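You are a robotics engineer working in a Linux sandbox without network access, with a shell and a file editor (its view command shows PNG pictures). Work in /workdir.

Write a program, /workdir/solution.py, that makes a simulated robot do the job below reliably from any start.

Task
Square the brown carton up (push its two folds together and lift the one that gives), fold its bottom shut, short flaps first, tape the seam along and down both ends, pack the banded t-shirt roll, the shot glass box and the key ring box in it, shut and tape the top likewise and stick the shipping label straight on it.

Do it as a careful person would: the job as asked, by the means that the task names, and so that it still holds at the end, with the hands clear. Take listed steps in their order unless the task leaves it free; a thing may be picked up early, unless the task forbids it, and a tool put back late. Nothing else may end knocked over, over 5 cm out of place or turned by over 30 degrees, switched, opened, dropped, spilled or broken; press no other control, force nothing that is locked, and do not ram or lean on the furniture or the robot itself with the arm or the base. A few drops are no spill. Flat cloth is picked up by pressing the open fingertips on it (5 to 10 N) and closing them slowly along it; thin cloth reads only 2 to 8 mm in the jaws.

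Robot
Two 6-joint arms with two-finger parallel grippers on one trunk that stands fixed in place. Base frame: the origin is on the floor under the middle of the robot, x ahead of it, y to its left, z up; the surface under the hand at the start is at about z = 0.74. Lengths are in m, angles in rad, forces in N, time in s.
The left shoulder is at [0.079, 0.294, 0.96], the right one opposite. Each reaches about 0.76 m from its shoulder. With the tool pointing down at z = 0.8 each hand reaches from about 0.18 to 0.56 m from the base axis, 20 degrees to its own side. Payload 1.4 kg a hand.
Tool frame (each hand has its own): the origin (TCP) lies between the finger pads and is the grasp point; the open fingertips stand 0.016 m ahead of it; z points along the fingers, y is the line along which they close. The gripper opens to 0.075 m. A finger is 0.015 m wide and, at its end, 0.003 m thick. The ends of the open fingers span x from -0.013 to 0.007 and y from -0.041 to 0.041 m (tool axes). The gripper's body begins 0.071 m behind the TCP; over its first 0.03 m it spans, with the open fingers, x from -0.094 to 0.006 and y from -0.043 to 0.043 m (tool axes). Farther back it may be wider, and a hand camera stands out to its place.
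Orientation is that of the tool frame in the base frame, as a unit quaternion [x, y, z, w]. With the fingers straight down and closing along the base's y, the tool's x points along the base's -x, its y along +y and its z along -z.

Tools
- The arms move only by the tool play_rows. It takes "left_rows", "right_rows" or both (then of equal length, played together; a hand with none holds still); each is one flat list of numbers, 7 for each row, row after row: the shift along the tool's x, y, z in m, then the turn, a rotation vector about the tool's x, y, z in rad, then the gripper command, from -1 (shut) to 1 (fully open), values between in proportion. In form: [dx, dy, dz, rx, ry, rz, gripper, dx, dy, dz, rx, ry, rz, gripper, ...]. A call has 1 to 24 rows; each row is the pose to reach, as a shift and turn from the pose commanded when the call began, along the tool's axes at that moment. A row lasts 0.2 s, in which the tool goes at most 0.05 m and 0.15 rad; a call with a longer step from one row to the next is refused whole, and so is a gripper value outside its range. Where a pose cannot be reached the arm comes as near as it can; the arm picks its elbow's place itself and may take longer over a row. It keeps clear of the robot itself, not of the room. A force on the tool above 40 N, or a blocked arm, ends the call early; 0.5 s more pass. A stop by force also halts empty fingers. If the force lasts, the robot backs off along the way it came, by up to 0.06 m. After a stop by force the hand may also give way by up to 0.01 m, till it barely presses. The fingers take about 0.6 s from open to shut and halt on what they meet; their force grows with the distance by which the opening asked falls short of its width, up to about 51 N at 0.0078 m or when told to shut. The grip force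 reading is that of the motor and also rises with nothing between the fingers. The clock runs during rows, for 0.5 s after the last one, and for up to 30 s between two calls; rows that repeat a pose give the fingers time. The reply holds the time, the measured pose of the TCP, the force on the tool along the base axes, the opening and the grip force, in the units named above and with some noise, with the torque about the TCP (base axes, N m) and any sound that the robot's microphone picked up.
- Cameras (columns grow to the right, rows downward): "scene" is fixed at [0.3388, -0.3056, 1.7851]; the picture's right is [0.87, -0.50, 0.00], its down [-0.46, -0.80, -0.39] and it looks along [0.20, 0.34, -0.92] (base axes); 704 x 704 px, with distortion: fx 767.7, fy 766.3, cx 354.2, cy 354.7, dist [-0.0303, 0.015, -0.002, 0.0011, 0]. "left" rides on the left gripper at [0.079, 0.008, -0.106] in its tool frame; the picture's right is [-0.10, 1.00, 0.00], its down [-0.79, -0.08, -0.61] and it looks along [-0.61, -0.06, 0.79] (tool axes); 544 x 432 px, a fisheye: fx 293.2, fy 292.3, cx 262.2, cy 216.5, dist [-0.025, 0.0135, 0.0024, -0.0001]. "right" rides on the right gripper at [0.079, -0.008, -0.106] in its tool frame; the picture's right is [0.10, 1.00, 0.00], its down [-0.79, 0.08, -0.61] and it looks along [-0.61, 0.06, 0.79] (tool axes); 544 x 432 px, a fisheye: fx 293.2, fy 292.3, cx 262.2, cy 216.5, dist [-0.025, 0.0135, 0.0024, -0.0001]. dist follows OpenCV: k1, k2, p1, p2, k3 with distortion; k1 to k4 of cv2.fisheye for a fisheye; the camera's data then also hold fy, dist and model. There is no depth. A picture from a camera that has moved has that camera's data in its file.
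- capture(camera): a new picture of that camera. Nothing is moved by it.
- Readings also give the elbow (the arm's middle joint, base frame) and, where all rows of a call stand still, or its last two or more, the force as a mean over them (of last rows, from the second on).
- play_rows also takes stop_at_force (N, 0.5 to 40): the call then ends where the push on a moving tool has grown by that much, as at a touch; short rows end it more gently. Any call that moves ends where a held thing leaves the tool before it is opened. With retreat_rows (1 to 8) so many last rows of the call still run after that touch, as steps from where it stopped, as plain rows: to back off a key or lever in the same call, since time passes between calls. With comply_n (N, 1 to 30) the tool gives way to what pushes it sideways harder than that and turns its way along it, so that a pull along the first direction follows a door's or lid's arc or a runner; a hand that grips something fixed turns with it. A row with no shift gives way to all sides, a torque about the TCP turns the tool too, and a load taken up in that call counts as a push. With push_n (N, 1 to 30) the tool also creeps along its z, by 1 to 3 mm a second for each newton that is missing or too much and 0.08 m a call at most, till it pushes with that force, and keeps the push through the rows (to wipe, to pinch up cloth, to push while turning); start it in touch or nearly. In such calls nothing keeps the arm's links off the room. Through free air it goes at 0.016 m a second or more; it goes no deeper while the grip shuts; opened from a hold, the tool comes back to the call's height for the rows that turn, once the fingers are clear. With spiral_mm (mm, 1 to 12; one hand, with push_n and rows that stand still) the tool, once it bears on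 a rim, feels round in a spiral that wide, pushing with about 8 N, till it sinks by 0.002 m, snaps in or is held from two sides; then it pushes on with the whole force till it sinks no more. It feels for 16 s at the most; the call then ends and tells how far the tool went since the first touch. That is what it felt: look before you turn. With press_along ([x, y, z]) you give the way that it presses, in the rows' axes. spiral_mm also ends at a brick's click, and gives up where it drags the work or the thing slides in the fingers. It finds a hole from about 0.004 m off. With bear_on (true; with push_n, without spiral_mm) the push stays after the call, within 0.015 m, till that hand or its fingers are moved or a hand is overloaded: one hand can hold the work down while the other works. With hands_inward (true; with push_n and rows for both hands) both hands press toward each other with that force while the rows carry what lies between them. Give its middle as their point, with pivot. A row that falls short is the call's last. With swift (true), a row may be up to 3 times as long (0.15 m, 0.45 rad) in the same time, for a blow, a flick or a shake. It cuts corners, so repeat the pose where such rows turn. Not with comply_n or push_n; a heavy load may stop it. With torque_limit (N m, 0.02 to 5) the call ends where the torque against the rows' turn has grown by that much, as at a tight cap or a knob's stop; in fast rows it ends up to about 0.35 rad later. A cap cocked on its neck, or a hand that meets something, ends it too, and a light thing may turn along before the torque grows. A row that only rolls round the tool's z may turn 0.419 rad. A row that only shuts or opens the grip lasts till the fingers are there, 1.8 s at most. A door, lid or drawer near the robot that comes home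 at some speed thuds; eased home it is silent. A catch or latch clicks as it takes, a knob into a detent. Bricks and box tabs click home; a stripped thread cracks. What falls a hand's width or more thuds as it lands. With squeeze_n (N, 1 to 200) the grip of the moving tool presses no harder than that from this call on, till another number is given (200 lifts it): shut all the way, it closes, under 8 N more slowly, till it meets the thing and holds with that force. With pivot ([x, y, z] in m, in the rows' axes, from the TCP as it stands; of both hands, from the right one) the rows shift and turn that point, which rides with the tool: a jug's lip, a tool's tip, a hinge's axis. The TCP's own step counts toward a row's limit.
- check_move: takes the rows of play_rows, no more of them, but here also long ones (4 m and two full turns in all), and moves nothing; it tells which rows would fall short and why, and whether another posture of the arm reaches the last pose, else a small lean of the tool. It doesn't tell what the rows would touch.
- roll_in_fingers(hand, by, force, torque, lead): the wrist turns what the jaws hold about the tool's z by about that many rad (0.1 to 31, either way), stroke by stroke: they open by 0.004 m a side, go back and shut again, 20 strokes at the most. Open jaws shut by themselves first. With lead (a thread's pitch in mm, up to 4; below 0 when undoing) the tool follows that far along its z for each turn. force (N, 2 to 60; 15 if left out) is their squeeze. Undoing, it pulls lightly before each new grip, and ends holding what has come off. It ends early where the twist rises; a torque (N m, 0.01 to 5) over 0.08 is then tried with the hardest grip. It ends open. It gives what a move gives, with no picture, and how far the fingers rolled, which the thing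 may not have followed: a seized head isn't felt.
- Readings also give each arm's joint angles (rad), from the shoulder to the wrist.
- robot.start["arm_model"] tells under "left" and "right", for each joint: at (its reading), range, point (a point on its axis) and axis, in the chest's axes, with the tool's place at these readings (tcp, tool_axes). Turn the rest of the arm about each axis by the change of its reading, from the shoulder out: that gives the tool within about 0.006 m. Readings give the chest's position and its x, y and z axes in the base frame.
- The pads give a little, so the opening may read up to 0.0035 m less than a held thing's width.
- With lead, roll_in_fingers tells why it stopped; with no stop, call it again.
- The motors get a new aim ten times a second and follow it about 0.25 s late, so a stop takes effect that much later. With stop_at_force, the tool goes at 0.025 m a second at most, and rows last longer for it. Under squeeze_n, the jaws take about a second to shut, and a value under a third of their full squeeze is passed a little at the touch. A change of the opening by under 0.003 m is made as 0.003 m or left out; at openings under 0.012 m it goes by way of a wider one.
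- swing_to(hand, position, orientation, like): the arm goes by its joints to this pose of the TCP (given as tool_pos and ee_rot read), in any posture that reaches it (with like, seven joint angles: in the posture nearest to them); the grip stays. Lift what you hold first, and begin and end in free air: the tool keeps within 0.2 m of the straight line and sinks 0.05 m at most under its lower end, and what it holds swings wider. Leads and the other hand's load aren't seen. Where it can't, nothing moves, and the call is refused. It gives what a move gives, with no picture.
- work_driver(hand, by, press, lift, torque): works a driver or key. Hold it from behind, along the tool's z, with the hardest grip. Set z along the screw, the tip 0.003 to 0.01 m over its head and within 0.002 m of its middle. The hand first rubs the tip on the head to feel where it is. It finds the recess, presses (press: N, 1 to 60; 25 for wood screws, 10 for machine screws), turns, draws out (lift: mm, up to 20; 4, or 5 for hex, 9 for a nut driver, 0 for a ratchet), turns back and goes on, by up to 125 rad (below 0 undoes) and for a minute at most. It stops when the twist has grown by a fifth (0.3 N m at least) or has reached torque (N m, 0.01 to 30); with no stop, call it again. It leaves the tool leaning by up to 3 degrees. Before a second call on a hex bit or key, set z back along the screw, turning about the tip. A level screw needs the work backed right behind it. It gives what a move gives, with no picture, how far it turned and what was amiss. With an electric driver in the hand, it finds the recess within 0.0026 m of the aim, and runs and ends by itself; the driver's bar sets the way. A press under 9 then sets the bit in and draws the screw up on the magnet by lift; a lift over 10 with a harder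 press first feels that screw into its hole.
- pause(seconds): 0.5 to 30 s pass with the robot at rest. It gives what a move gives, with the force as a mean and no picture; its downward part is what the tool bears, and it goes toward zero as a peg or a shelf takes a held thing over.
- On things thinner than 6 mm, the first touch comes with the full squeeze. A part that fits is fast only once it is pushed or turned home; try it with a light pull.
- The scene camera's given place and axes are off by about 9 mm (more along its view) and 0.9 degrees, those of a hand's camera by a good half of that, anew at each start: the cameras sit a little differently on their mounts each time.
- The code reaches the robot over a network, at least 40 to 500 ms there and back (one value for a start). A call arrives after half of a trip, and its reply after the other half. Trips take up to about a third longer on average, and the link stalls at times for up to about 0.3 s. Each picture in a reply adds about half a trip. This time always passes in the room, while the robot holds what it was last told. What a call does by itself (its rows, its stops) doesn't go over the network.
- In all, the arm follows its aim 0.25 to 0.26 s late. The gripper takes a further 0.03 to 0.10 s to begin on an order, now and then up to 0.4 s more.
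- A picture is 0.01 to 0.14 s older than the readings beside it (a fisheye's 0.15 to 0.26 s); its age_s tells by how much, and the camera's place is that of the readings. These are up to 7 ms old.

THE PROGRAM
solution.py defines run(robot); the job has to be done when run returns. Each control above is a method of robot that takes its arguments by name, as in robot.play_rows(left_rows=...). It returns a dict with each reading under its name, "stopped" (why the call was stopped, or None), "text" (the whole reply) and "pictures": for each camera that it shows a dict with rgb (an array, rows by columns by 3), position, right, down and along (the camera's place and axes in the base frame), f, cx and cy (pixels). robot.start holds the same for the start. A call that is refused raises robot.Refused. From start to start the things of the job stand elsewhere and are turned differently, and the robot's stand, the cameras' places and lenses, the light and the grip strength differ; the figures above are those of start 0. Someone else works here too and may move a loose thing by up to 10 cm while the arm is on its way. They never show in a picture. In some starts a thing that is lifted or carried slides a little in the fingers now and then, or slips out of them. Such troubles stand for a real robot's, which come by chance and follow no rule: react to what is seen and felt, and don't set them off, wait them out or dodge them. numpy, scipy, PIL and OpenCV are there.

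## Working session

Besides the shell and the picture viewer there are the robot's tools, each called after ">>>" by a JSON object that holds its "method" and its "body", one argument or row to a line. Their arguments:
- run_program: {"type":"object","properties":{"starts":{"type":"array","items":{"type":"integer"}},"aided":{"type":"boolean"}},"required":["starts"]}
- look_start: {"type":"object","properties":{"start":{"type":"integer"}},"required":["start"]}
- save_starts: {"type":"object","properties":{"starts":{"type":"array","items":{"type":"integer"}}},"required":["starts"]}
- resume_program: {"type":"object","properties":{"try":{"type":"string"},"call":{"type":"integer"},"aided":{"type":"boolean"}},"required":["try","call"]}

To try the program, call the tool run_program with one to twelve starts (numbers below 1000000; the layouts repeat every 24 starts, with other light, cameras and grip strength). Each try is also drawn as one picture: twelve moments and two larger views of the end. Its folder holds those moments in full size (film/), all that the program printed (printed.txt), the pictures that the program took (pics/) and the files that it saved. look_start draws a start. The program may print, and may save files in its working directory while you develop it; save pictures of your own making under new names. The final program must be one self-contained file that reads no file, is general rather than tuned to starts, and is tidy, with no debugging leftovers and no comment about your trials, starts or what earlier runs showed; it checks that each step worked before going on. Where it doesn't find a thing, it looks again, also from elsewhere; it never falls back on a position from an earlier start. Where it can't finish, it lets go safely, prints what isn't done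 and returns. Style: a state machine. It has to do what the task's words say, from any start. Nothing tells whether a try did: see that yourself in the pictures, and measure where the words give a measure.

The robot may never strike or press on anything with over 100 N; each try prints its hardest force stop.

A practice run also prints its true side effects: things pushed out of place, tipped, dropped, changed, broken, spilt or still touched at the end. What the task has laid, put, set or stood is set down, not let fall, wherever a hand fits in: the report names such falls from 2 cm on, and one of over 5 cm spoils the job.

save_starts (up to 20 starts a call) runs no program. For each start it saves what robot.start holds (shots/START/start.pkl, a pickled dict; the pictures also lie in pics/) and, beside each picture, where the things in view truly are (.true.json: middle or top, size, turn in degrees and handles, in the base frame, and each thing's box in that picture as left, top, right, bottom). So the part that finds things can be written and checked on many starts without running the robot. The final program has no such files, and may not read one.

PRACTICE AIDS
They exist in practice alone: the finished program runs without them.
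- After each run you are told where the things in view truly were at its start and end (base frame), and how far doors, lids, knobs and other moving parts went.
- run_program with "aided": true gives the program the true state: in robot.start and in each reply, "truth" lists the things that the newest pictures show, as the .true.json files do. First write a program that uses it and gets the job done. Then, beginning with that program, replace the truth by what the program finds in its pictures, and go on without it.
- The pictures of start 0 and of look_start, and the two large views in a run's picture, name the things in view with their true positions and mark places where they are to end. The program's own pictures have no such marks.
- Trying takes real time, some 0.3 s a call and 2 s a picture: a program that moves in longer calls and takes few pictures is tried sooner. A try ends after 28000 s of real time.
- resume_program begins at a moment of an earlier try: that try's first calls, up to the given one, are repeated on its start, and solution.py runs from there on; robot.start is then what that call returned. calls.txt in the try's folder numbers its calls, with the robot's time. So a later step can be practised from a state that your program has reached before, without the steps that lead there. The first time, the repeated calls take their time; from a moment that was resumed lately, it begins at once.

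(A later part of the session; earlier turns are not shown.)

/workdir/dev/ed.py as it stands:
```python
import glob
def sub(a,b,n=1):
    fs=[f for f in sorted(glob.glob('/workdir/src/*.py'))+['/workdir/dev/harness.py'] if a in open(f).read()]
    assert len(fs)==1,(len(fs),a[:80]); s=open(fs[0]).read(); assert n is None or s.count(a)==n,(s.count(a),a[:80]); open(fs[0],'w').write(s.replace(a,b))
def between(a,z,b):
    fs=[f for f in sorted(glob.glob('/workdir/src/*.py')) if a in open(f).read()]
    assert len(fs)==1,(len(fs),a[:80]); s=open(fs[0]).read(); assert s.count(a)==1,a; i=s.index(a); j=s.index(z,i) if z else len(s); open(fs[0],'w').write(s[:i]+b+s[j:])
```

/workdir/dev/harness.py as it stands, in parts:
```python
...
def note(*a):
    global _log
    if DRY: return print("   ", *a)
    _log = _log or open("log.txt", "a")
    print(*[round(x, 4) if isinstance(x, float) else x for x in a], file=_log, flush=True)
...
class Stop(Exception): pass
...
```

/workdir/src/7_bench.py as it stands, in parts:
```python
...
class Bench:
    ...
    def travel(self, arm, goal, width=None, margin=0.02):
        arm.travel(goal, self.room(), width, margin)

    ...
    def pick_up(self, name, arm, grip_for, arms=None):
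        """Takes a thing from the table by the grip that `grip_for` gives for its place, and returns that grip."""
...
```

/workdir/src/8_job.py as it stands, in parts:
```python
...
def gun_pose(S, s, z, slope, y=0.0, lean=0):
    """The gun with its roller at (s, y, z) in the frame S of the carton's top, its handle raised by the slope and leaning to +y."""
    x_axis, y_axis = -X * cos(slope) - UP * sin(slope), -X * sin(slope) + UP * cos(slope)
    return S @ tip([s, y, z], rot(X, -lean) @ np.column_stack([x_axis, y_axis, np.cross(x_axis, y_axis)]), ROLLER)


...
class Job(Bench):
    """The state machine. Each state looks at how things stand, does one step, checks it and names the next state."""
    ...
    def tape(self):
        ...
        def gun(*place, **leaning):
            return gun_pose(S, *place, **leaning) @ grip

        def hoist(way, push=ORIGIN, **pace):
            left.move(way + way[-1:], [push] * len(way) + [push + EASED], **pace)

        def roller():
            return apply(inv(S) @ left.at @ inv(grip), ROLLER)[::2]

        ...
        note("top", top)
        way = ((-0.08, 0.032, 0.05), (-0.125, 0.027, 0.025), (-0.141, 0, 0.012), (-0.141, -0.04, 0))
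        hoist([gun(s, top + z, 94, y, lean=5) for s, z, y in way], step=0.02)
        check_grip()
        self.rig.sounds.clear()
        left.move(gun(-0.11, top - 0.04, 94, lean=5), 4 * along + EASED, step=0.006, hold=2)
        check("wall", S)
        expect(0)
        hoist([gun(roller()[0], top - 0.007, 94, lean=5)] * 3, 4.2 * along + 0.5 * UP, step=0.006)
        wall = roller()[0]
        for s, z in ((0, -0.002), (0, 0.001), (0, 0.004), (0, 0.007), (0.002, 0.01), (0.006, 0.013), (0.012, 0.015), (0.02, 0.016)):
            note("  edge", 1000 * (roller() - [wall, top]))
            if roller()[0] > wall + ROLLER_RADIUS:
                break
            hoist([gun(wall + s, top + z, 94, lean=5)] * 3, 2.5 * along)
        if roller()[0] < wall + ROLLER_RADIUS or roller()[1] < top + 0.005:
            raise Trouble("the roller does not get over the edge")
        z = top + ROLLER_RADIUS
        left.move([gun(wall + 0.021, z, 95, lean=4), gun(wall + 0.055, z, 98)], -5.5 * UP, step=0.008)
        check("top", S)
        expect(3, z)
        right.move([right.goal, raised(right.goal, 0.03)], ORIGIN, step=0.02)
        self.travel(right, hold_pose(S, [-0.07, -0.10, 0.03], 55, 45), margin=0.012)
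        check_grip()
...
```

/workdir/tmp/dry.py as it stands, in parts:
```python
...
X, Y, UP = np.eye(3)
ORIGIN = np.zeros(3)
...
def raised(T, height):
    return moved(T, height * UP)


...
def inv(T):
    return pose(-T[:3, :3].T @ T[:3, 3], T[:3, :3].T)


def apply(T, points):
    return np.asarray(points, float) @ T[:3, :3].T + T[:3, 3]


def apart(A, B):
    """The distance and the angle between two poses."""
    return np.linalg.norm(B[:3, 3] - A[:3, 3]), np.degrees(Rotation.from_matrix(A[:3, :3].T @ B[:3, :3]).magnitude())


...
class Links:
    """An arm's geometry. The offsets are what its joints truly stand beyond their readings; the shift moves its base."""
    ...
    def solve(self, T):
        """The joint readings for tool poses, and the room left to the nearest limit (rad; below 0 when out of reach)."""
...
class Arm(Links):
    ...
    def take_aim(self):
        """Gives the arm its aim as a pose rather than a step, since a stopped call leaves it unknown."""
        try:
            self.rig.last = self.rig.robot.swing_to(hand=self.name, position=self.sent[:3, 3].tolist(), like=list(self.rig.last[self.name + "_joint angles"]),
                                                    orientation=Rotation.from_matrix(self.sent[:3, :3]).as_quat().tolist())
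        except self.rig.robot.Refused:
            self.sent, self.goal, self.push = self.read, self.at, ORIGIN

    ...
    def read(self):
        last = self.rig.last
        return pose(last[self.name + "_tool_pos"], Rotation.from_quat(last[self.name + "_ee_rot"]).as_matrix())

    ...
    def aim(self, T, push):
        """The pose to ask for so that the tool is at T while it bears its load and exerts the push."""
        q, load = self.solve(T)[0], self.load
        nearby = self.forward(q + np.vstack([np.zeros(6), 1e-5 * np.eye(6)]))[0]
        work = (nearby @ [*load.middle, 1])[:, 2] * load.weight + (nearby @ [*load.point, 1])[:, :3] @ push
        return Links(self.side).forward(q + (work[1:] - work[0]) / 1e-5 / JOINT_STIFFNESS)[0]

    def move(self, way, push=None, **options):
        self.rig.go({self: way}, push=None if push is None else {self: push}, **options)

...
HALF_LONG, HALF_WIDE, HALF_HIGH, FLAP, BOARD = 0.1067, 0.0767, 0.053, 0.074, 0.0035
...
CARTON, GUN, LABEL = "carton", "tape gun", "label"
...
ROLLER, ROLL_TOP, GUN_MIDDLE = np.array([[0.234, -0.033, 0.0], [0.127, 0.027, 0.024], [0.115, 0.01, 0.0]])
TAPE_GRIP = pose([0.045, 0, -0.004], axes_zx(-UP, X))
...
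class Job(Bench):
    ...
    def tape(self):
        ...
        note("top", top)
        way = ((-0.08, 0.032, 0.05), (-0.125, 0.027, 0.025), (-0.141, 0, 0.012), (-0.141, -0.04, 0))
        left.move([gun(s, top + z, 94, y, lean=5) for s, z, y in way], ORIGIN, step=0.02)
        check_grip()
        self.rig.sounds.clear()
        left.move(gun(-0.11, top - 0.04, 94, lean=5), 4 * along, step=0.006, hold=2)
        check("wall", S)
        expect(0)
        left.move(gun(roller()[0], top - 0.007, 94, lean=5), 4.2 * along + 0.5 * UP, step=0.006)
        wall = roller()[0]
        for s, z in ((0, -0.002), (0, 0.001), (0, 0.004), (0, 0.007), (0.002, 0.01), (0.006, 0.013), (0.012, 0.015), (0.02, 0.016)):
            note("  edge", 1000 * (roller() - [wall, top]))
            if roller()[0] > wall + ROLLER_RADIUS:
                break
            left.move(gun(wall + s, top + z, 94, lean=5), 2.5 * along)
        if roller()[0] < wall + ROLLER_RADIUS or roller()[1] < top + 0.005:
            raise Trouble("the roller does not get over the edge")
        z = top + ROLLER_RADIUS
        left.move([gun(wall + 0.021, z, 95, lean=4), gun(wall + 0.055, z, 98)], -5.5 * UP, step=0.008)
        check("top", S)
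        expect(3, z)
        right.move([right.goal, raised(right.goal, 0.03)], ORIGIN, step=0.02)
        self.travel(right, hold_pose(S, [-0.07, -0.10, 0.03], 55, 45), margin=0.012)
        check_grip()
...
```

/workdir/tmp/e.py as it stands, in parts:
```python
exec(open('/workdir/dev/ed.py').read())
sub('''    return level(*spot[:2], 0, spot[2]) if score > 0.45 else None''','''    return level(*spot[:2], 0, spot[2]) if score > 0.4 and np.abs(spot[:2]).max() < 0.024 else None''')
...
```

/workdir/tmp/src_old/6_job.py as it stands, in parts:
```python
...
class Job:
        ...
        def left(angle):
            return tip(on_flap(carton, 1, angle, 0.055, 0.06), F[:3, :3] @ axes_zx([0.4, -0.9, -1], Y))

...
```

>>> {"method": "resume_program", "body": {
  "try": "087_start17",
  "call": 227,
  "aided": true
}}

```text
start 17: the program ran to its end; ended at 495 s after 13 calls; force stops 0; side effects: carton back bottom is still touched; carton front bottom is still touched; tape gun is still touched; picture: runs/095_start17/film.png
truly, at the start (base frame, m): banded t-shirt roll middle [0.424, 0.263, 0.76], turned 152.0 degrees; brown carton inside top [0.435, 0.057, 0.818], turned -132.0 degrees; shot glass box middle [0.54, -0.283, 0.762], turned -83.0 degrees; key ring box middle [0.415, -0.288, 0.753], turned 166.0 degrees; shipping label middle [0.657, -0.2, 0.815], turned -120.0 degrees; brown carton front bottom flap middle [0.402, 0.087, 0.742], turned to 0.0 degrees (shut 90.0, open 0.0); brown carton left bottom flap middle [0.425, 0.106, 0.748], turned to 0.0 degrees (shut 90.0, open 0.0); brown carton back bottom flap middle [0.303, -0.025, 0.751], turned to 0.0 degrees (shut 90.0, open 0.0); brown carton right bottom flap middle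 [0.285, -0.05, 0.744], turned to -0.0 degrees (shut 90.0, open 0.0); brown carton left wall middle [0.489, 0.05, 0.748], turned to 2.0 degrees (shut 90.0, open 0.0); brown carton back wall middle [0.369, -0.084, 0.751], turned to 178.0 degrees (shut 90.0, open 0.0); silicone wrap middle [0.472, -0.498, 0.772], turned -90.0 degrees; silicone wrap middle [0.472, -0.415, 0.772], turned -90.0 degrees; brown carton right wall middle [0.349, -0.107, 0.744], turned to 2.0 degrees (shut 90.0, open 0.0); brown carton left top flap middle [0.552, -0.007, 0.748], turned to 0.0 degrees (shut 90.0, open 0.0); brown carton front top flap middle [0.535, -0.032, 0.742], turned to 0.0 degrees (shut 90.0, open 0.0)
truly, at the end (base frame, m): brown carton middle [0.401, 0.081, 0.866], turned -155.0 degrees; banded t-shirt roll middle [0.424, 0.263, 0.76], turned 152.0 degrees; brown carton inside top [0.433, 0.011, 0.911], turned -155.0 degrees; shot glass box middle [0.28, -0.359, 0.762], turned 0.0 degrees; key ring box middle [0.345, -0.44, 0.753], turned -180.0 degrees; shipping label middle [0.657, -0.2, 0.815], turned -120.0 degrees; brown carton left bottom flap middle [0.495, 0.04, 0.913], turned to 90.0 degrees (shut 90.0, open 0.0); brown carton back bottom flap middle [0.448, -0.025, 0.917], turned to 90.3 degrees (shut 90.0, open 0.0); brown carton front bottom flap middle [0.417, 0.046, 0.917], turned to 90.3 degrees (shut 90.0, open 0.0); red tape gun middle [0.23, -0.044, 0.953], turned 83.0 degrees; brown carton right bottom flap middle [0.37, -0.019, 0.913], turned to 90.0 degrees (shut 90.0, open 0.0); brown carton left wall middle [0.529, 0.055, 0.866], turned to 89.2 degrees (shut 90.0, open 0.0); brown carton back wall middle [0.464, -0.06, 0.866], turned to 90.8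 degrees (shut 90.0, open 0.0); brown carton right wall middle [0.336, -0.035, 0.866], turned to 89.2 degrees (shut 90.0, open 0.0); brown carton back top flap middle [0.464, -0.059, 0.778], turned to 1.1 degrees (shut 90.0, open 0.0); label feeder middle [0.679, -0.213, 0.777], turned -120.0 degrees
truly, parts that move: brown carton front bottom flap turns from 90 (shut) to 0 (open) degrees: 0 at the start, -9.6 to 90.3 on the way, 90.3 at the end; brown carton left bottom flap turns from 90 (shut) to 0 (open) degrees: 0 at the start, -1 to 101.2 on the way, 90 at the end; brown carton back bottom flap turns from 90 (shut) to 0 (open) degrees: 0 at the start, -15.1 to 90.3 on the way, 90.3 at the end; brown carton right bottom flap turns from 90 (shut) to 0 (open) degrees: -0 at the start, -0 to 90.9 on the way, 90 at the end; brown carton left wall turns from 90 (shut) to 0 (open) degrees: 2 at the start, 2 to 135 on the way, 89.2 at the end; brown carton back wall turns from 90 (shut) to 0 (open) degrees: 178 at the start, 45 to 178 on the way, 90.8 at the end; brown carton right wall turns from 90 (shut) to 0 (open) degrees: 2 at the start, 2 to 135 on the way, 89.2 at the end; brown carton left top flap turns from 90 (shut) to 0 (open) degrees: 0 at the start, 0 to 0 on the way, 0 at the end
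```

```bash
cd /workdir; cut -c1-130 runs/095_start17/log.txt; dev/st 095_start17
```

```text
== tape #227 t=471
  #229 left still_there tape gun 0.87 [ 4.3  0.2 -0.2]
  #234 gun_grip: roller off [ 1.2 -2.1 -8.7]
top -0.0007
   >> #237 stopped in row 11 (left hand): the arm was blocked; the commanded pose is now the measured one
** TROUBLE tape #239 stopped in row 11 (left hand): the arm was blocked; the commanded pose is now the measured one ['tape:1925', 
  check trouble #240 c [0.433 0.01  0.866] yaw 24.9 up 1.00 shear 1 flaps [90. 90. 90. 90.] 
== END tape #240 t=495
#233 tape 1918 l 20 at [ 340   95 1153] [  5  -7 -28 -56   9  11] 44
#235 tape 1920 l 6 at [ 297   13 1123] [  6 -14 -19 -89   9   2] 56
#237 tape 1925 l 11 at [ 247  -41 1006] [  -2  -35  -37 -199    5    7] 100
```

```bash
cd /workdir; for r in 089 090 091 092; do echo "--- $r"; grep -v ">> #" runs/${r}_start*/log.txt | cut -c1-110 | head -50; done
```

```text
--- 089
== tape #251 t=532
  #255 left still_there tape gun 0.87 [ 2.8 -0.9 -0.2]
offsets [ 0.     0.011 -0.007  0.067 -0.012 -0.024]
yaw 50 [ -2. -19. -18. -81.  -9.   8.] 47 9.5
  q4 lift [ -2. -21. -16. -82.  -0.   7.] 49 9.6
  q4 hold [ -2. -21. -16. -82.  -0.   7.] 49 9.7
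  q4 lower [ -2. -23. -18. -73.  -2.  10.] 46 9.3
  q4 lift [ -0. -24. -16. -82.   6.   6.] 51 9.9
  q4 hold [ -2. -23. -16. -82.   6.   6.] 50 9.9
  q4 lower [ -4. -23. -18. -67.  -0.  10.] 46 8.9
yaw 40 [ -4. -24. -19. -84.  -1.  10.] 53 10.1
  q4 lift [ -4. -29. -16. -83.   2.   3.] 56 10.5
  q4 hold [ -2. -29. -16. -83.   4.   3.] 56 10.5
  q4 lower [ -4. -27. -17. -70.   1.   8.] 52 9.5
  q4 lift [  -6.  -22.  -17. -101.   -3.   10.] 57 11.0
  q4 hold [  -6.  -22.  -17. -101.   -3.   10.] 57 11.0
  q4 lower [ -0. -22. -19. -79.  -1.  11.] 52 9.7
yaw 30 [ -2. -20. -22. -88.   1.  13.] 57 10.6
  q4 lift [  -2.  -21.  -18. -110.    4.    9.] 63 11.8
  q4 hold [  -2.  -21.  -18. -110.    4.    9.] 63 11.8
  q4 lower [ -2. -20. -18. -94.   3.  10.] 58 11.0
  q4 lift [ -0. -25. -18. -90.   7.   8.] 60 11.0
  q4 hold [ -0. -25. -18. -90.   7.   8.] 60 11.0
  q4 lower [ -0. -27. -17. -88.  -2.  11.] 58 10.7
yaw 20 [ -0. -26. -17. -96.  -1.  10.] 63 11.7
  q4 lift [  -2.  -27.  -19. -101.    0.   10.] 67 12.0
  q4 hold [  -2.  -27.  -19. -101.    0.   10.] 67 12.0
  q4 lower [ -4. -26. -22. -89.  -4.  10.] 63 11.4
  q4 lift [  -0.  -26.  -23. -108.    0.   10.] 69 12.4
  q4 hold [  -2.  -24.  -23. -108.   -1.   10.] 68 12.4
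  q4 lower [ -2. -25. -22. -94.   1.  11.] 63 11.7
yaw 10 [   1.  -24.  -21. -102.   10.   10.] 66 12.3
  q4 lift [  -0.  -24.  -21. -104.    5.    9.] 68 12.4
  q4 hold [  -0.  -24.  -21. -104.    5.    9.] 68 12.4
  q4 lower [ -2. -24. -23. -93.   3.   8.] 64 11.8
  q4 lift stopped in row 4 (left hand): the arm was blocked;
    re-aimed [   1.  -26.  -26. -107.    3.   14.] 73 13.0
  q4 hold [  -0.  -26.  -26. -107.    3.   14.] 73 13.2
  q4 lower [ -0. -24. -28. -93.  -2.  10.] 67 12.1
yaw 0 [  -2.  -20.  -26. -106.    2.    8.] 68 12.9
  q4 lift [  -6.  -17.  -26. -118.   -5.   11.] 71 13.4
  q4 hold [  -4.  -19.  -26. -118.   -4.   11.] 72 13.5
  q4 lower [ -4. -19. -26. -91.  -3.  10.] 65 12.0
  q4 lift [  -2.  -20.  -29. -100.   -0.   11.] 70 12.7
  q4 hold [  -2.  -20.  -29. -100.   -2.   11.] 70 12.9
  q4 lower stopped in row 4 (left hand): the arm was blocked;
    re-aimed [  -0.  -24.  -26. -106.   -1.    8.] 70 13.2
  q3 lift [  1. -26. -38. -89.   5.   8.] 74 13.0
  q3 lower [   1.  -22.  -19. -101.    1.    8.] 64 12.3
  q3 lift stopped in row 3 (left hand): the arm was blocked;
--- 090
== tape #251 t=532
  #255 left still_there tape gun 0.86 [ 3.  -1.1 -0.2]
offsets [ 0.     0.011 -0.007  0.067 -0.012 -0.024]
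h1 R 0.50 in [ -4. -21. -34. -90.  -3.  11.] 71 12.5
h1 up [ -4. -23. -30. -91.  -3.  11.] 71 12.6
h1 down [  -4.  -22.  -22. -108.   -3.   11.] 69 12.8
h1 down3 [  -2.  -24.  -16. -108.   -3.   11.] 67 12.6
h1 R 0.53 in [ -4. -26. -22. -96.  -3.  11.] 70 12.5
h1 up [  -6.  -30.  -22. -100.   -5.   11.] 73 12.9
h1 down [  -4.  -25.  -17. -111.   -5.   11.] 70 12.8
h1 down3 [  -4.  -23.  -14. -110.   -5.   11.] 69 12.8
h1 R 0.56 in [  -4.  -24.  -20. -100.   -5.   11.] 71 12.5
h1 up [  -4.  -27.  -22. -102.   -5.   11.] 73 12.8
h1 down [  -2.  -25.  -15. -116.   -5.   11.] 72 13.2
h1 down3 [  -4.  -27.   -8. -118.   -5.   11.] 70 12.9
h1 R 0.53 in [  -6.  -40.  -10. -106.   -5.   11.] 75 13.1
h1 up [  -4.  -40.  -18. -101.   -5.   11.] 77 13.4
h1 down [  -4.  -20.  -12. -118.   -5.   11.] 66 12.7
h1 down3 [  -4.  -22.  -11. -114.   -5.   11.] 68 12.8
h1 R 0.50 in [  -4.  -33.  -12. -109.   -5.   11.] 71 13.1
h1 up [  -2.  -35.  -18. -103.   -5.   11.] 74 13.1
h1 down [  -4.  -26.  -10. -113.   -5.   11.] 67 12.7
h1 down3 [  -4.  -24.  -10. -112.   -5.   11.] 66 12.5
h1 R 0.53 in [ -2. -27. -19. -99.  -3.  11.] 70 12.6
h1 up [  -2.  -31.  -20. -101.   -3.   11.] 74 13.0
h1 down [  -2.  -27.  -14. -112.   -3.   11.] 71 13.0
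h1 down3 [  -2.  -25.  -13. -110.   -3.   11.] 69 12.8
h1 R 0.56 in [  -2.  -28.  -15. -104.   -3.   11.] 71 12.7
h1 up [  -2.  -32.  -17. -105.   -3.   11.] 75 13.1
h1 down [  -2.  -27.  -11. -117.   -3.   11.] 72 13.1
h1 down3 [  -4.  -27.  -11. -113.   -3.   11.] 71 12.9
h1 R 0.58 in [  -2.  -24.  -17. -110.   -3.   11.] 72 12.8
h1 up [  -2.  -25.  -21. -109.   -3.   10.] 74 13.2
h1 down stopped in row 4 (left hand): the arm was blocked;
    re-aimed [  -0.  -37.  -28. -104.   -3.   11.] 84 14.0
h1 down3 stopped in row 2 (left hand): the arm was blocked;
    re-aimed [ -0. -35. -33. -99.  -3.   6.] 82 13.7
h0 R 0.50 in [ -2. -33. -20. -95.  -3.   8.] 72 12.8
h0 up [ -4. -33. -28. -96.  -5.   8.] 75 13.2
h0 down [  -2.  -22.  -22. -106.   -5.    8.] 68 12.6
h0 down3 [  -2.  -19.  -19. -108.   -5.    8.] 66 12.4
h0 R 0.53 in [ -4. -20. -26. -99.  -5.   8.] 69 12.5
h0 up [  -2.  -23.  -25. -101.   -3.    8.] 71 12.7
h0 down [  -2.  -21.  -15. -114.   -5.    8.] 69 12.8
h0 down3 stopped in row 1 (left hand): the arm was blocked;
    re-aimed [ -2. -37. -28. -96.  -5.   8.] 79 13.6
h0 R 0.56 in [ -2. -21. -22. -92.  -5.   8.] 68 11.9
h0 up [  -2.  -24.  -28. -100.   -5.    8.] 73 12.7
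h0 down [  -4.  -24.  -18. -107.   -5.    8.] 71 12.8
h0 down3 [  -0.  -23.  -20. -106.   -5.    8.] 71 12.6
--- 091
== tape #251 t=532
  #255 left still_there tape gun 0.86 [ 3.  -0.6  0. ]
offsets [ 0.     0.011 -0.007  0.067 -0.012 -0.024]
R 0.56 in [  1. -20. -33. -95.   1.  10.] 72 12.6 1.2s None
down [  -0.  -22.  -18. -110.    1.   10.] 71 12.9 0.9s None
down3 [   3.  -21.  -18. -107.    2.   10.] 70 12.7 0.9s None
down6 [   1.  -24.  -17. -110.    1.   10.] 71 12.8 0.9s None
down9 [   1.  -24.  -19. -111.    1.   10.] 71 13.0 0.9s None
R 0.58 in [ -0. -23. -26. -97.   1.  10.] 72 12.5 0.9s None
down [   1.  -22.  -20. -114.    2.   10.] 73 13.1 0.9s None
down3 [   1.  -21.  -17. -113.    1.   10.] 71 12.8 0.9s None
down6 [  -0.  -21.  -17. -113.    1.   10.] 71 13.0 0.9s None
down9 [   1.  -23.  -17. -113.    1.   10.] 72 13.0 0.9s None
R 0.57 in [  -0.  -37.  -27. -100.   -1.   10.] 82 13.8 0.9s None
down [  -0.  -20.  -17. -108.   -1.   10.] 68 12.5 0.9s None
down3 [   1.  -23.  -17. -113.    1.   10.] 71 13.0 0.9s None
down6 [  -0.  -23.  -17. -111.    1.   10.] 72 12.9 0.8s None
down9 [  -2.  -21.  -19. -110.   -1.   10.] 70 12.8 0.9s None
R 0.58 in [ -0. -23. -28. -96.   1.  10.] 74 12.7 1.0s None
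down [  -0.  -21.  -19. -114.    1.   10.] 73 13.1 0.9s None
down3 [  -0.  -19.  -21. -113.    1.   10.] 72 13.0 0.9s None
down6 [  -0.  -23.  -16. -113.    1.   10.] 71 12.8 0.9s None
down9 [  -0.  -22.  -16. -115.    1.   10.] 72 13.0 0.8s None
R 0.58 in [   3.  -35.  -33. -101.    2.   10.] 84 13.8 1.0s None
down [   3.  -22.  -20. -104.    1.   10.] 69 12.4 0.9s None
down3 [  -0.  -21.  -22. -105.    1.   10.] 71 12.7 0.9s None
down6 [   3.  -23.  -19. -106.    2.   10.] 70 12.6 0.9s None
down9 [   1.  -22.  -22. -108.    1.   10.] 72 12.8 0.8s None
R 0.58 in [ -0. -40. -31. -95.   1.  10.] 85 13.8 1.0s None
down [   1.  -21.  -17. -104.    1.   10.] 70 12.4 0.9s None
down3 [   1.  -24.  -17. -106.    1.   10.] 72 12.8 0.8s None
down6 [   1.  -23.  -19. -104.    1.   10.] 71 12.7 1.0s None
down9 [   1.  -24.  -18. -108.    1.   10.] 72 12.7 0.8s None
== END tape #289 t=589
--- 092
== tape #251 t=532
  #255 left still_there tape gun 0.86 [ 3.  -0.9 -0.2]
offsets [ 0.     0.011 -0.007  0.067 -0.012 -0.024]
swing 14 [  -4.  -22.  -22. -114.   -4.   10.] 74 13.3 1.0s None
swing 18 [  -2.  -19.  -23. -117.    1.   11.] 75 13.4 0.9s None
swing 22 [  -2.  -22.  -21. -120.    1.   10.] 77 13.5 0.9s None
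swing 25 [  -2.  -22.  -23. -112.    1.    6.] 76 13.2 0.9s None
swing 28 [   1.  -23.  -21. -116.    6.    8.] 77 13.5 0.9s None
swing 10 [  -0.  -32.  -33. -110.    2.    6.] 84 14.2 1.1s None
go 14 stopped in row 1 (left hand): the arm was blocked;
    re-aimed [  -0.  -30.  -32. -114.    3.   10.] 84 14.3
go 18 stopped in row 1 (left hand): the arm was blocked;
    re-aimed [  -4.  -32.  -28. -115.   -1.   10.] 84 14.2
go 22 stopped in row 1 (left hand): the arm was blocked;
    re-aimed [  -0.  -36.  -28. -113.    1.   10.] 85 14.2
go 25 [  -4.  -21.  -18. -117.   -1.   11.] 75 13.1
go 28 stopped in row 1 (left hand): the arm was blocked;
    re-aimed [  -4.  -35.  -30. -116.    1.   13.] 85 14.4
go 10 [  -0.  -32.  -31. -111.    2.    8.] 83 14.2
swing 14 [  -2.  -16.  -16. -119.   -4.    8.] 71 12.9 1.0s None
swing 18 [   1.  -21.  -21. -117.    1.   11.] 76 13.4 0.9s None
swing 22 [  -0.  -22.  -21. -121.    1.   10.] 77 13.6 0.9s None
swing 25 [  -2.  -21.  -19. -126.    1.   11.] 76 13.7 0.9s None
swing 28 [  -4.  -24.  -23. -116.    3.   10.] 77 13.4 0.9s None
swing 10 [   1.  -32.  -35. -104.    3.    8.] 83 14.1 1.1s None
go 14 stopped in row 1 (left hand): the arm was blocked;
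    re-aimed [   1.  -34.  -34. -105.    3.   10.] 84 14.0
go 18 stopped in row 1 (left hand): the arm was blocked;
    re-aimed [  -2.  -30.  -32. -121.    1.    8.] 85 14.6
go 22 stopped in row 1 (left hand): the arm was blocked;
    re-aimed [   1.  -36.  -33. -109.    6.    8.] 86 14.4
go 25 [  -2.  -19.  -21. -110.    4.   10.] 73 12.9
go 28 stopped in row 1 (left hand): the arm was blocked;
    re-aimed [   1.  -30.  -32. -121.    4.   11.] 85 14.7
go 10 [   1.  -34.  -31. -108.    3.    8.] 83 14.1
== END tape #308 t=612
```

```bash
cd /workdir; grep -n "==\|TROUBLE" runs/087_start13/log.txt | cut -c1-100 | tail -22; python3 - <<'E'
exec(open('/workdir/dev/ed.py').read())
sub('''        hoist([gun(roller()[0], top - 0.007, 94, lean=5)] * 3, 4.2 * along + 0.5 * UP, step=0.006)
''','''        left.move(gun(roller()[0], top - 0.007, 94, lean=5), 4.2 * along + 0.5 * UP, step=0.006)
''')
sub('''            hoist([gun(wall + s, top + z, 94, lean=5)] * 3, 2.5 * along)
''','''            left.move(gun(wall + s, top + z, 94, lean=5), 2.5 * along)
''')
E
```

```text
133:== turn_over #323 t=782
137:== pack #335 t=827
142:** TROUBLE pack #346 stopped in row 3 (left hand): the held thing left the tool; the commanded p
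143:== pack #352 t=864
148:== pack #365 t=893
155:== pack #383 t=933
160:== pack #396 t=966
161:== close #396 t=966
164:== fold_short #399 t=969
172:== latch #426 t=1038
179:== shut_long #447 t=1089
189:** TROUBLE shut_long #477 a long flap is not down ['shut_long:1873']
190:== close #483 t=1190
193:== shut_long #486 t=1193
199:** TROUBLE shut_long #498 a long flap is not down ['shut_long:1873']
200:== close #504 t=1253
203:== shut_long #507 t=1257
209:** TROUBLE shut_long #519 a long flap is not down ['shut_long:1873']
210:== close #525 t=1316
213:== shut_long #528 t=1320
219:** TROUBLE shut_long #540 a long flap is not down ['shut_long:1873']
220:== END shut_long #546 t=1379
```

```bash
cd /workdir; dev/build 87:13:447 MAX_TROUBLES=0 "STOP_AT='return_gun'"
```

```text
resume 087_start13 call 447 ck_0447_shut_long.pkl
```

>>> {"method": "resume_program", "body": {
  "try": "087_start13",
  "call": 447,
  "aided": true
}}

```text
start 13: the program ran to its end; ended at 1256 s after 81 calls; force stops 0; side effects: none; picture: runs/096_start13/film.png
truly, at the start (base frame, m): banded t-shirt roll middle [0.314, 0.216, 0.76], turned -97.0 degrees; brown carton inside top [0.496, 0.183, 0.818], turned -98.0 degrees; shot glass box middle [0.525, -0.204, 0.762], turned -136.0 degrees; key ring box middle [0.378, -0.249, 0.753], turned 62.0 degrees; shipping label middle [0.637, -0.191, 0.815], turned -101.0 degrees; brown carton front bottom flap middle [0.452, 0.189, 0.742], turned to 0.0 degrees (shut 90.0, open 0.0); brown carton left bottom flap middle [0.46, 0.218, 0.748], turned to 0.0 degrees (shut 90.0, open 0.0); brown carton back bottom flap middle [0.431, 0.04, 0.751], turned to 0.0 degrees (shut 90.0, open 0.0); brown carton right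 bottom flap middle [0.43, 0.01, 0.744], turned to -0.0 degrees (shut 90.0, open 0.0); brown carton left wall middle [0.544, 0.206, 0.748], turned to 2.0 degrees (shut 90.0, open 0.0); silicone wrap middle [0.472, -0.398, 0.772], turned -90.0 degrees; brown carton back wall middle [0.519, 0.028, 0.751], turned to 178.0 degrees (shut 90.0, open 0.0); silicone wrap middle [0.472, -0.315, 0.772], turned -90.0 degrees; brown carton right wall middle [0.515, -0.002, 0.744], turned to 2.0 degrees (shut 90.0, open 0.0); brown carton left top flap middle [0.628, 0.194, 0.748], turned to 0.0 degrees (shut 90.0, open 0.0); brown carton front top flap middle [0.628, 0.164, 0.742], turned to 0.0 degrees (shut 90.0, open 0.0)
truly, at the end (base frame, m): brown carton middle [0.398, 0.09, 0.792], turned 24.0 degrees; shipping label middle [0.637, -0.191, 0.815], turned -101.0 degrees; red tape gun middle [0.519, 0.33, 0.769], turned 91.0 degrees; brown carton right wall middle [0.528, 0.064, 0.792], turned to 89.5 degrees (shut 90.0, open 0.0); brown carton right top flap middle [0.493, 0.049, 0.839], turned to 90.0 degrees (shut 90.0, open 0.0); brown carton front top flap middle [0.414, 0.055, 0.843], turned to 90.3 degrees (shut 90.0, open 0.0); silicone wrap middle [0.472, -0.315, 0.772], turned -90.0 degrees; silicone wrap middle [0.472, -0.398, 0.772], turned -90.0 degrees; brown carton back top flap middle [0.447, -0.015, 0.843], turned to 90.3 degrees (shut 90.0, open 0.0); folded printed t-shirt middle [0.394, 0.56, 0.771], turned -89.0 degrees; folded printed t-shirt middle [0.388, 0.566, 0.792], turned -90.0 degrees; folded printed t-shirt middle [0.397, 0.565, 0.75], turned -91.0 degrees; brown carton left top flap middle [0.368, -0.008, 0.839], turned to 90.0 degrees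 (shut 90.0, open 0.0); brown carton back wall middle [0.463, -0.049, 0.792], turned to 90.5 degrees (shut 90.0, open 0.0); silicone wrap middle [0.555, -0.315, 0.772], turned -90.0 degrees; brown carton left wall middle [0.333, -0.024, 0.792], turned to 89.5 degrees (shut 90.0, open 0.0)
truly, parts that move: brown carton front bottom flap turns from 90 (shut) to 0 (open) degrees: 0 at the start, -5 to 90.3 on the way, 90 at the end; brown carton left bottom flap turns from 90 (shut) to 0 (open) degrees: 0 at the start, -2 to 98.4 on the way, 89.7 at the end; brown carton back bottom flap turns from 90 (shut) to 0 (open) degrees: 0 at the start, -12.5 to 90.3 on the way, 90 at the end; brown carton right bottom flap turns from 90 (shut) to 0 (open) degrees: -0 at the start, -0.1 to 92.7 on the way, 89.7 at the end; brown carton left wall turns from 90 (shut) to 0 (open) degrees: 2 at the start, 2 to 135 on the way, 89.5 at the end; brown carton back wall turns from 90 (shut) to 0 (open) degrees: 178 at the start, 45 to 178 on the way, 90.5 at the end; brown carton right wall turns from 90 (shut) to 0 (open) degrees: 2 at the start, 2 to 135 on the way, 89.5 at the end; brown carton left top flap turns from 90 (shut) to 0 (open) degrees: 0 at the start, 0 to 90 on the way, 90 at the end
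```

```bash
cd /workdir; cut -c1-150 runs/096_start13/log.txt; dev/st 096_start13
```

```text
== shut_long #447 t=1089
  #448 scene find_thing tape gun [0.532 0.237 0.769] yaw 89.2 | off [-5.8  1.8  0. ] -0.7 (0.4s)
  #449 scene find_carton c [0.366 0.071 0.793] yaw 73.7 up 1.00 shear -1 flaps [89. 46. 84. -0.] | off [-1.6 -2.1  0.9] 0.1 shear -1 flaps [ 3.  3. -3
fold right 3 (np.float64(0.0), 20, 1)
  #458 scene find_carton c [0.427 0.016 0.793] yaw 24.1 up 1.00 shear -1 flaps [87. 44. 82. -1.] | off [-2.3 -2.1  1. ] 0.1 shear -0 flaps [-2.  1. -4
fold right 3 (-0.093, 70, 1)
  #467 scene find_carton c [0.428 0.018 0.793] yaw 24.4 up 1.00 shear -0 flaps [87. 43. 83. 31.] | off [-1.8 -2.   1. ] -0.1 shear 0 flaps [-0.  1. -4
  check shut #472 c [0.431 0.02  0.792] yaw 24.5 up 1.00 shear -0 flaps [90. 90. 90. 85.] 
  #476 scene find_held_shut c [0.427 0.018 0.793] yaw 24.5 up 1.00 shear 0 flaps [90. 90. 90. 90.] | off [-3.3 -2.5  0.6] 0.0 shear 1 flaps [ 0. -0.  
== tape #476 t=1160
  #478 left still_there tape gun 0.88 [5.3 0.9 0.5]
  #483 gun_grip: roller off [ 1.1  1.2 -6.3]
top -0.0026
  #487 gun_grip: roller off [ 1.9 -0.4 -3.3]
  check wall #489 c [0.431 0.02  0.792] yaw 24.5 up 1.00 shear -0 flaps [90. 90. 90. 90.] true roller [-121.   18.  -62.]
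roller [-110.831  -62.207] 0
   >> #490 heard: rip
  edge [  0.    -12.284]
  edge [-1.165 -8.123]
  edge [-1.16  -7.533]
  edge [-0.731 -4.386]
  edge [-0.74 -1.38]
  edge [-0.128  1.389]
  edge [22.21 17.32]
   >> #497 heard: rip, rip
  check top #498 c [0.431 0.02  0.792] yaw 24.5 up 1.00 shear -0 flaps [90. 90. 90. 90.] true roller [-69.  -1.  12.]
roller [-61.316   8.573] 3
  #501 gun_grip: roller off [ 0.7  1.4 -7.7]
   >> #502 heard: rip, rip
   >> #503 heard: rip, rip
  check mid #504 c [0.43  0.02  0.792] yaw 24.5 up 1.00 shear -0 flaps [90. 90. 90. 90.] true roller [48.  1. 12.]
roller [56.141  6.244] 7
  #507 gun_grip: roller off [ 0.6  1.  -7.5]
   >> #509 heard: rip
   >> #512 heard: rip
far edge 0.23
   >> #516 heard: rip
   >> #518 heard: rip
  check down #519 c [0.43  0.02  0.792] yaw 24.5 up 1.00 shear -0 flaps [90. 90. 90. 90.] true roller [121.  -2. -49.]
roller [120.296 -52.874] 11
   >> #520 heard: snap
sounds Counter({'rip': 11, 'snap': 1})
  #528 scene find_carton c [0.429 0.019 0.793] yaw 24.6 up 1.00 shear 1 flaps [90. 90. 90. 90.] | off [-2.1 -1.8  0.8] 0.1 shear 1 flaps [ 0. -0.  0. 
taped 1.0
== END return_gun #528 t=1255
#471 shut_long 1881 l 24 at [357  25 858] [ -1  54  23  63 -17  14] 45
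#471 shut_long 1881 r 24 at [462  23 861] [-2 42 29 67 28 13] 46
#473 shut_long 1884 r 3 at [459  21 854] [  0  78  59 133  72   8] 88
#484 tape 1920 l 6 at [ 293   17 1052] [  4 -15 -17 -87   8   4] 29
#486 tape 1925 l 11 at [247 -43 970] [ -5 -19 -18 -96  -1   7] 35
#488 tape 1928 l 8 at [276 -28 970] [ -28  -12  -32 -117   49  -63] 51
#490 tape 1931 l 6 at [ 278  -31 1017] [ -19  -30  -34 -125   69  -93] 60
#491 tape 1937 l 1 at [ 278  -31 1021] [ -16  -21  -30 -112   36  -53] 49
#492 tape 1937 l 1 at [ 278  -32 1022] [ -16  -30  -30 -109   36  -53] 51
#493 tape 1937 l 1 at [ 278  -31 1025] [ -16  -28  -33 -109   38  -53] 51
#494 tape 1937 l 1 at [ 278  -31 1028] [ -15  -24  -34 -109   38  -53] 51
#495 tape 1937 l 1 at [ 279  -31 1031] [ -16  -28  -33 -108   42  -57] 52
#496 tape 1937 l 1 at [ 292  -25 1044] [ -4 -18 -28 -94  19 -19] 39
#506 tape 1952 r 9 at [376 -20 857] [  6  66  52 115  34   6] 71
#516 tape 1961 l 6 at [647 114 976] [ 17 -14   0  34 -76 137] 24
#517 tape 1963 l 3 at [646 115 980] [ 21 -35   1  60 -82 137] 32
#518 tape 1964 l 7 at [645 116 944] [ 22 -11  11  35 -77 123] 26
```

```bash
cd /workdir; cat > x/block2.py <<'E'
def _tape(self):
    left, right, S = self.left, self.right, raised(self.carton.frame, HALF_HIGH)
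    grip = raised(self.pick_up(GUN, left, lambda place: TAPE_GRIP, [left]), 0.004)
    note("offsets", left.offsets)
    def gun(*place, **leaning): return gun_pose(S, *place, **leaning) @ grip
    def errs():
        q = np.array(self.rig.last["left_joint angles"])[[0, 1, 3, 4, 5, 6]]
        return (1000 * (Links(1.0).solve(left.sent)[0] - q)).round(0), round(1000 * apart(left.sent, left.at)[0]), (1000 * apply(inv(S) @ left.at @ inv(grip), ROLLER)).round(0)
    self.travel(left, gun(-0.03, 0.045, 85, 0.11))
    left.move([gun(-0.075, 0.06, 94, 0.052)], step=0.01, hold=2)
    top = gun(-0.16, 0.04, 94, 0.025, lean=5)
    low = gun(-0.16, -0.02, 94, 0, lean=5)
    def attempt(tag, f):
        try: left.move(top, ORIGIN, step=0.015, hold=2)
        except Trouble as e:
            note("(up blocked)"); left.sent, left.goal = left.aim(top, ORIGIN), top; left.take_aim()
        t = self.rig.last["time"]
        try: f(); note(tag, *errs(), "%.1fs" % (self.rig.last["time"] - t))
        except Trouble as e:
            note(tag, str(e)[:50]); left.sent, left.goal, left.push = left.aim(top, ORIGIN), top, ORIGIN; left.take_aim()
    for _ in range(4):
        attempt("plain   ", lambda: left.move(low, step=0.02))
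        attempt("hold3   ", lambda: left.move(low, step=0.02, hold=3))
        attempt("slow    ", lambda: left.move(low, step=0.005, hold=1))
        attempt("ease .8 ", lambda: left.move([low] * 5, [ORIGIN] * 3 + [-0.4 * UP, -0.8 * UP], step=0.02, hold=2))
        attempt("ease 1.8", lambda: left.move([low] * 2, [ORIGIN, -1.8 * UP], step=0.02))
        attempt("rise 8  ", lambda: left.move([raised(low, -0.008), raised(low, -0.008), raised(low, -0.004), low], step=0.02))
        attempt("comply  ", lambda: left.move(low, step=0.02, comply_n=30))
    raise Stop()
Job.tape = _tape
E
dev/build 87:17:227 MAX_TROUBLES=0 x/block2.py
```

```text
resume 087_start17 call 227 ck_0227_tape.pkl
```

>>> {"method": "resume_program", "body": {
  "try": "087_start17",
  "call": 227
}}

```text
start 17: the program ran to its end; ended at 624 s after 93 calls; force stops 0; side effects: carton back bottom is still touched; carton front bottom is still touched; tape gun is still touched; picture: runs/097_start17/film.png
truly, at the start (base frame, m): banded t-shirt roll middle [0.424, 0.263, 0.76], turned 152.0 degrees; brown carton inside top [0.435, 0.057, 0.818], turned -132.0 degrees; shot glass box middle [0.54, -0.283, 0.762], turned -83.0 degrees; key ring box middle [0.415, -0.288, 0.753], turned 166.0 degrees; shipping label middle [0.657, -0.2, 0.815], turned -120.0 degrees; brown carton front bottom flap middle [0.402, 0.087, 0.742], turned to 0.0 degrees (shut 90.0, open 0.0); brown carton left bottom flap middle [0.425, 0.106, 0.748], turned to 0.0 degrees (shut 90.0, open 0.0); brown carton back bottom flap middle [0.303, -0.025, 0.751], turned to 0.0 degrees (shut 90.0, open 0.0); brown carton right bottom flap middle [0.285, -0.05, 0.744], turned to -0.0 degrees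 (shut 90.0, open 0.0); brown carton left wall middle [0.489, 0.05, 0.748], turned to 2.0 degrees (shut 90.0, open 0.0); brown carton back wall middle [0.369, -0.084, 0.751], turned to 178.0 degrees (shut 90.0, open 0.0); silicone wrap middle [0.472, -0.498, 0.772], turned -90.0 degrees; silicone wrap middle [0.472, -0.415, 0.772], turned -90.0 degrees; brown carton right wall middle [0.349, -0.107, 0.744], turned to 2.0 degrees (shut 90.0, open 0.0); brown carton left top flap middle [0.552, -0.007, 0.748], turned to 0.0 degrees (shut 90.0, open 0.0); brown carton front top flap middle [0.535, -0.032, 0.742], turned to 0.0 degrees (shut 90.0, open 0.0)
truly, at the end (base frame, m): brown carton middle [0.41, 0.071, 0.866], turned -150.0 degrees; banded t-shirt roll middle [0.424, 0.263, 0.76], turned 152.0 degrees; brown carton inside top [0.448, 0.004, 0.911], turned -150.0 degrees; shot glass box middle [0.28, -0.359, 0.762], turned 0.0 degrees; key ring box middle [0.345, -0.44, 0.753], turned -180.0 degrees; shipping label middle [0.657, -0.2, 0.815], turned -120.0 degrees; brown carton front bottom flap middle [0.428, 0.04, 0.932], turned to 67.7 degrees (shut 90.0, open 0.0); brown carton left bottom flap middle [0.505, 0.037, 0.914], turned to 88.9 degrees (shut 90.0, open 0.0); brown carton back bottom flap middle [0.464, -0.033, 0.926], turned to 76.9 degrees (shut 90.0, open 0.0); red tape gun middle [0.21, -0.043, 1.094], turned -24.0 degrees; brown carton right bottom flap middle [0.387, -0.032, 0.914], turned to 89.2 degrees (shut 90.0, open 0.0); brown carton left wall middle [0.539, 0.055, 0.866], turned to 88.3 degrees (shut 90.0, open 0.0); brown carton back wall middle [0.482, -0.065, 0.866], turned to 91.6 degrees (shut 90.0, open 0.0); brown carton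 right wall middle [0.353, -0.05, 0.866], turned to 88.3 degrees (shut 90.0, open 0.0); brown carton front top flap middle [0.41, 0.071, 0.778], turned to -0.9 degrees (shut 90.0, open 0.0); brown carton left top flap middle [0.539, 0.055, 0.781], turned to 0.0 degrees (shut 90.0, open 0.0)
truly, parts that move: brown carton front bottom flap turns from 90 (shut) to 0 (open) degrees: 0 at the start, 0 to 90.3 on the way, 67.7 at the end; brown carton left bottom flap turns from 90 (shut) to 0 (open) degrees: 0 at the start, 0 to 90 on the way, 88.9 at the end; brown carton back bottom flap turns from 90 (shut) to 0 (open) degrees: 0 at the start, 0 to 90.3 on the way, 76.9 at the end; brown carton right bottom flap turns from 90 (shut) to 0 (open) degrees: -0 at the start, -0 to 90 on the way, 89.2 at the end; brown carton left wall turns from 90 (shut) to 0 (open) degrees: 2 at the start, 2 to 89.7 on the way, 88.3 at the end; brown carton back wall turns from 90 (shut) to 0 (open) degrees: 178 at the start, 90.3 to 178 on the way, 91.6 at the end; brown carton right wall turns from 90 (shut) to 0 (open) degrees: 2 at the start, 2 to 89.7 on the way, 88.3 at the end; brown carton left top flap turns from 90 (shut) to 0 (open) degrees: 0 at the start, 0 to 0 on the way, 0 at the end
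```

```bash
cd /workdir; grep -v ">> #" runs/097_start17/log.txt | cut -c1-130 | sort -s -k1,2
```

```text
  #229 left still_there tape gun 0.87 [ 4.5  0.2 -0.2]
== END tape #320 t=624
== tape #227 t=471
comply   [   1.  -12.  -22. -114.   -1.    6.] 65 [-158.    3.  -22.] 1.3s
comply   stopped in row 4 (left hand): the arm was blocked;
comply   stopped in row 4 (left hand): the arm was blocked;
comply   stopped in row 4 (left hand): the arm was blocked;
ease .8  [   1.  -15.  -21. -100.   -1.    5.] 64 [-159.    7.  -29.] 2.5s
ease .8  [ -3. -16. -28. -98.  -7.   6.] 66 [-159.    8.  -32.] 2.5s
ease .8  [  -1.  -18.  -21. -108.    0.    6.] 65 [-160.    8.  -31.] 2.6s
ease .8  [ -5. -13. -22. -96.  -5.   6.] 62 [-160.    6.  -27.] 2.6s
ease 1.8 [  1. -17. -22. -95.  -0.   6.] 64 [-160.   14.  -40.] 1.6s
ease 1.8 stopped in row 5 (left hand): the arm was blocked;
ease 1.8 stopped in row 5 (left hand): the arm was blocked;
ease 1.8 stopped in row 5 (left hand): the arm was blocked;
hold3    [   1.   -6.  -26. -114.   -0.    4.] 65 [-159.    4.  -22.] 1.9s
hold3    [  -3.  -20.  -20. -105.   -3.    9.] 66 [-159.    2.  -22.] 2.0s
hold3    [  -5.   -8.  -24. -110.   -5.    6.] 64 [-160.    3.  -21.] 1.9s
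hold3    stopped in row 7 (left hand): the arm was blocked;
offsets [ 0.002  0.013 -0.003  0.07  -0.001  0.039]
plain    [   6.  -12.  -22. -114.    6.    4.] 66 [-157.    3.  -22.] 1.4s
plain    [  -1.   -5.  -24. -115.   -3.    6.] 64 [-159.    4.  -21.] 1.4s
plain    stopped in row 4 (left hand): the arm was blocked;
plain    stopped in row 4 (left hand): the arm was blocked;
rise 8   [  -5.  -22.  -29. -103.   -7.    6.] 71 [-159.    5.  -28.] 1.9s
rise 8   [  -1.  -22.  -34. -100.   -1.    6.] 72 [-158.    5.  -28.] 1.9s
rise 8   [   2.  -22.  -34. -101.    2.    4.] 73 [-158.    6.  -29.] 2.0s
rise 8   [ -3. -27. -31. -98.  -5.   8.] 72 [-158.    4.  -29.] 2.0s
slow     [  -1.  -15.  -22. -108.   -1.    4.] 66 [-159.    2.  -22.] 3.4s
slow     [  -3.  -17.  -17. -112.   -1.    9.] 65 [-158.    2.  -21.] 3.4s
slow     [  -3.  -13.  -15. -114.   -3.    6.] 63 [-159.    2.  -19.] 3.4s
slow     stopped in row 14 (left hand): the arm was blocked
```

```bash
cd /workdir; for f in runs/08[67]_start*/log.txt; do awk -v f=$(basename $(dirname $f)) '/check wall/{t=$0; sub(/.*true roller/,"",t); getline r; e=""; n=0} /edge \[/{n++; e=e" "$0} /check top/{u=$0; sub(/.*true roller/,"",u); gsub(/ +edge /,"",e); print f, "wall", t, r, "| edge steps", n, "| top", u}' $f; done | cut -c1-170; grep -h "edge \[" runs/087_start4/log.txt runs/087_start12/log.txt
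```

```text
086_start0 wall  [-120.   -4.  -44.] roller [-113.807  -41.995] 1 | edge steps 8 | top  [-69. -11.  12.]
086_start0 wall  [-120.   -1.  -48.] roller [-112.91   -47.513] 1 | edge steps 8 | top  [-69.  -9.  13.]
086_start3 wall  [-120.    8.  -46.] roller [-111.904  -41.993] 1 | edge steps 7 | top  [-69.   3.  13.]
086_start3 wall  [-120.    7.  -47.] roller [-114.637  -45.695] 1 | edge steps 7 | top  [-67.  -0.  13.]
086_start5 wall  [-119.    4.  -48.] roller [-112.496  -48.897] 1 | edge steps 8 | top  [-68.  -1.  13.]
086_start5 wall  [-120.    6.  -48.] roller [-106.706  -46.062] 1 | edge steps 8 | top  [-67.  -1.  12.]
086_start5 wall  [-120.    5.  -47.] roller [-108.671  -46.818] 1 | edge steps 8 | top  [-70.  -4.  12.]
086_start5 wall  [-121.    4.  -48.] roller [-109.603  -46.729] 1 | edge steps 8 | top  [-70.  -1.  12.]
086_start7 wall  [-120.    5.  -48.] roller [-111.724  -46.147] 1 | edge steps 8 | top  [-67.  -1.  12.]
086_start7 wall  [-121.    4.  -48.] roller [-110.799  -49.446] 1 | edge steps 8 | top  [-68.  -4.  13.]
086_start8 wall  [-121.    7.  -46.] roller [-114.315  -43.925] 1 | edge steps 8 | top  [-71.   1.  12.]
086_start8 wall  [-121.   10.  -46.] roller [-115.334  -46.184] 1 | edge steps 7 | top  [-70.   2.  13.]
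086_start9 wall  [-120.    6.  -46.] roller [-115.372  -45.969] 1 | edge steps 8 | top  [-69.   2.  12.]
086_start9 wall  [-122.    6.  -46.] roller [-113.877  -46.794] 1 | edge steps 7 | top  [-68.  -1.  12.]
087_start10 wall  [-120.   10.  -46.] roller [-108.433  -43.518] 1 | edge steps 8 | top  [-68.   1.  13.]
087_start10 wall  [-120.   10.  -47.] roller [-108.83   -45.401] 1 | edge steps 7 | top  [-70.   4.  12.]
087_start11 wall  [-120.    7.  -39.] roller [-112.952  -36.629] 1 | edge steps 4 | top  [-74.   5.  13.]
087_start11 wall  [-121.    6.  -46.] roller [-113.872  -44.014] 1 | edge steps 8 | top  [-71.   3.  13.]
087_start11 wall  [-121.    8.  -46.] roller [-113.422  -43.194] 1 | edge steps 7 | top  [-72.   3.  12.]
087_start12 wall  [-120.   11.  -48.] roller [-113.37   -46.242] 1 | edge steps 7 | top  [-71.   5.  13.]
087_start12 wall  [-120.    5.  -45.] roller [-115.329  -46.36 ] 1 | edge steps 7 | top  [-69.   1.  12.]
087_start13 wall  [-119.    3.  -45.] roller [-108.022  -42.324] 1 | edge steps 7 | top  [-68.  -5.  12.]
087_start22 wall  [-121.    5.  -46.] roller [-112.711  -45.258] 1 | edge steps 7 | top  [-72.  -2.  12.]
087_start22 wall  [-121.    3.  -44.] roller [-111.854  -44.759] 1 | edge steps 7 | top  [-74.  -3.  12.]
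087_start24 wall  [-119.    7.  -47.] roller [-113.864  -45.189] 1 | edge steps 7 | top  [-69.  -1.  12.]
087_start24 wall  [-121.    3.  -50.] roller [-113.413  -49.682] 1 | edge steps 7 | top  [-69.  -5.  12.]
087_start27 wall  [-121.    4.  -46.] roller [-115.796  -42.714] 1 | edge steps 8 | top  [-69.  -1.  13.]
087_start27 wall  [-120.    6.  -45.] roller [-114.934  -43.369] 1 | edge steps 7 | top  [-67.  -1.  13.]
087_start4 wall  [-120.    7.  -47.] roller [-113.172  -45.432] 1 | edge steps 7 | top  [-70.  -0.  12.]
087_start4 wall  [-121.    4.  -45.] roller [-116.434  -45.675] 1 | edge steps 7 | top  [-69.  -1.  12.]
087_start6 wall  [-122.    5.  -46.] roller [-111.895  -43.516] 1 | edge steps 8 | top  [-69.  -2.  13.]
087_start6 wall  [-121.    5.  -45.] roller [-112.801  -44.571] 1 | edge steps 7 | top  [-70.  -2.  13.]
  edge [  0.    -12.045]
  edge [-1.269 -8.813]
  edge [-1.235 -7.408]
  edge [-0.945 -4.696]
  edge [-0.98  -2.688]
  edge [-0.492  1.098]
  edge [25.629 16.717]
  edge [ 0.   -9.86]
  edge [-0.936 -6.607]
  edge [-0.736 -5.379]
  edge [-0.563 -2.465]
  edge [-0.301  0.555]
  edge [ 7.368 10.067]
  edge [24.873 16.247]
  edge [  0.    -14.092]
  edge [-1.464 -9.924]
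  edge [-1.014 -8.628]
  edge [-1.061 -5.081]
  edge [-0.977 -2.181]
  edge [2.73  6.319]
  edge [25.471 16.161]
  edge [  0.    -10.928]
  edge [-1.212 -6.857]
  edge [-0.7   -5.938]
  edge [-0.487 -2.952]
  edge [-0.737 -0.101]
  edge [3.114 7.397]
  edge [26.712 16.687]
```

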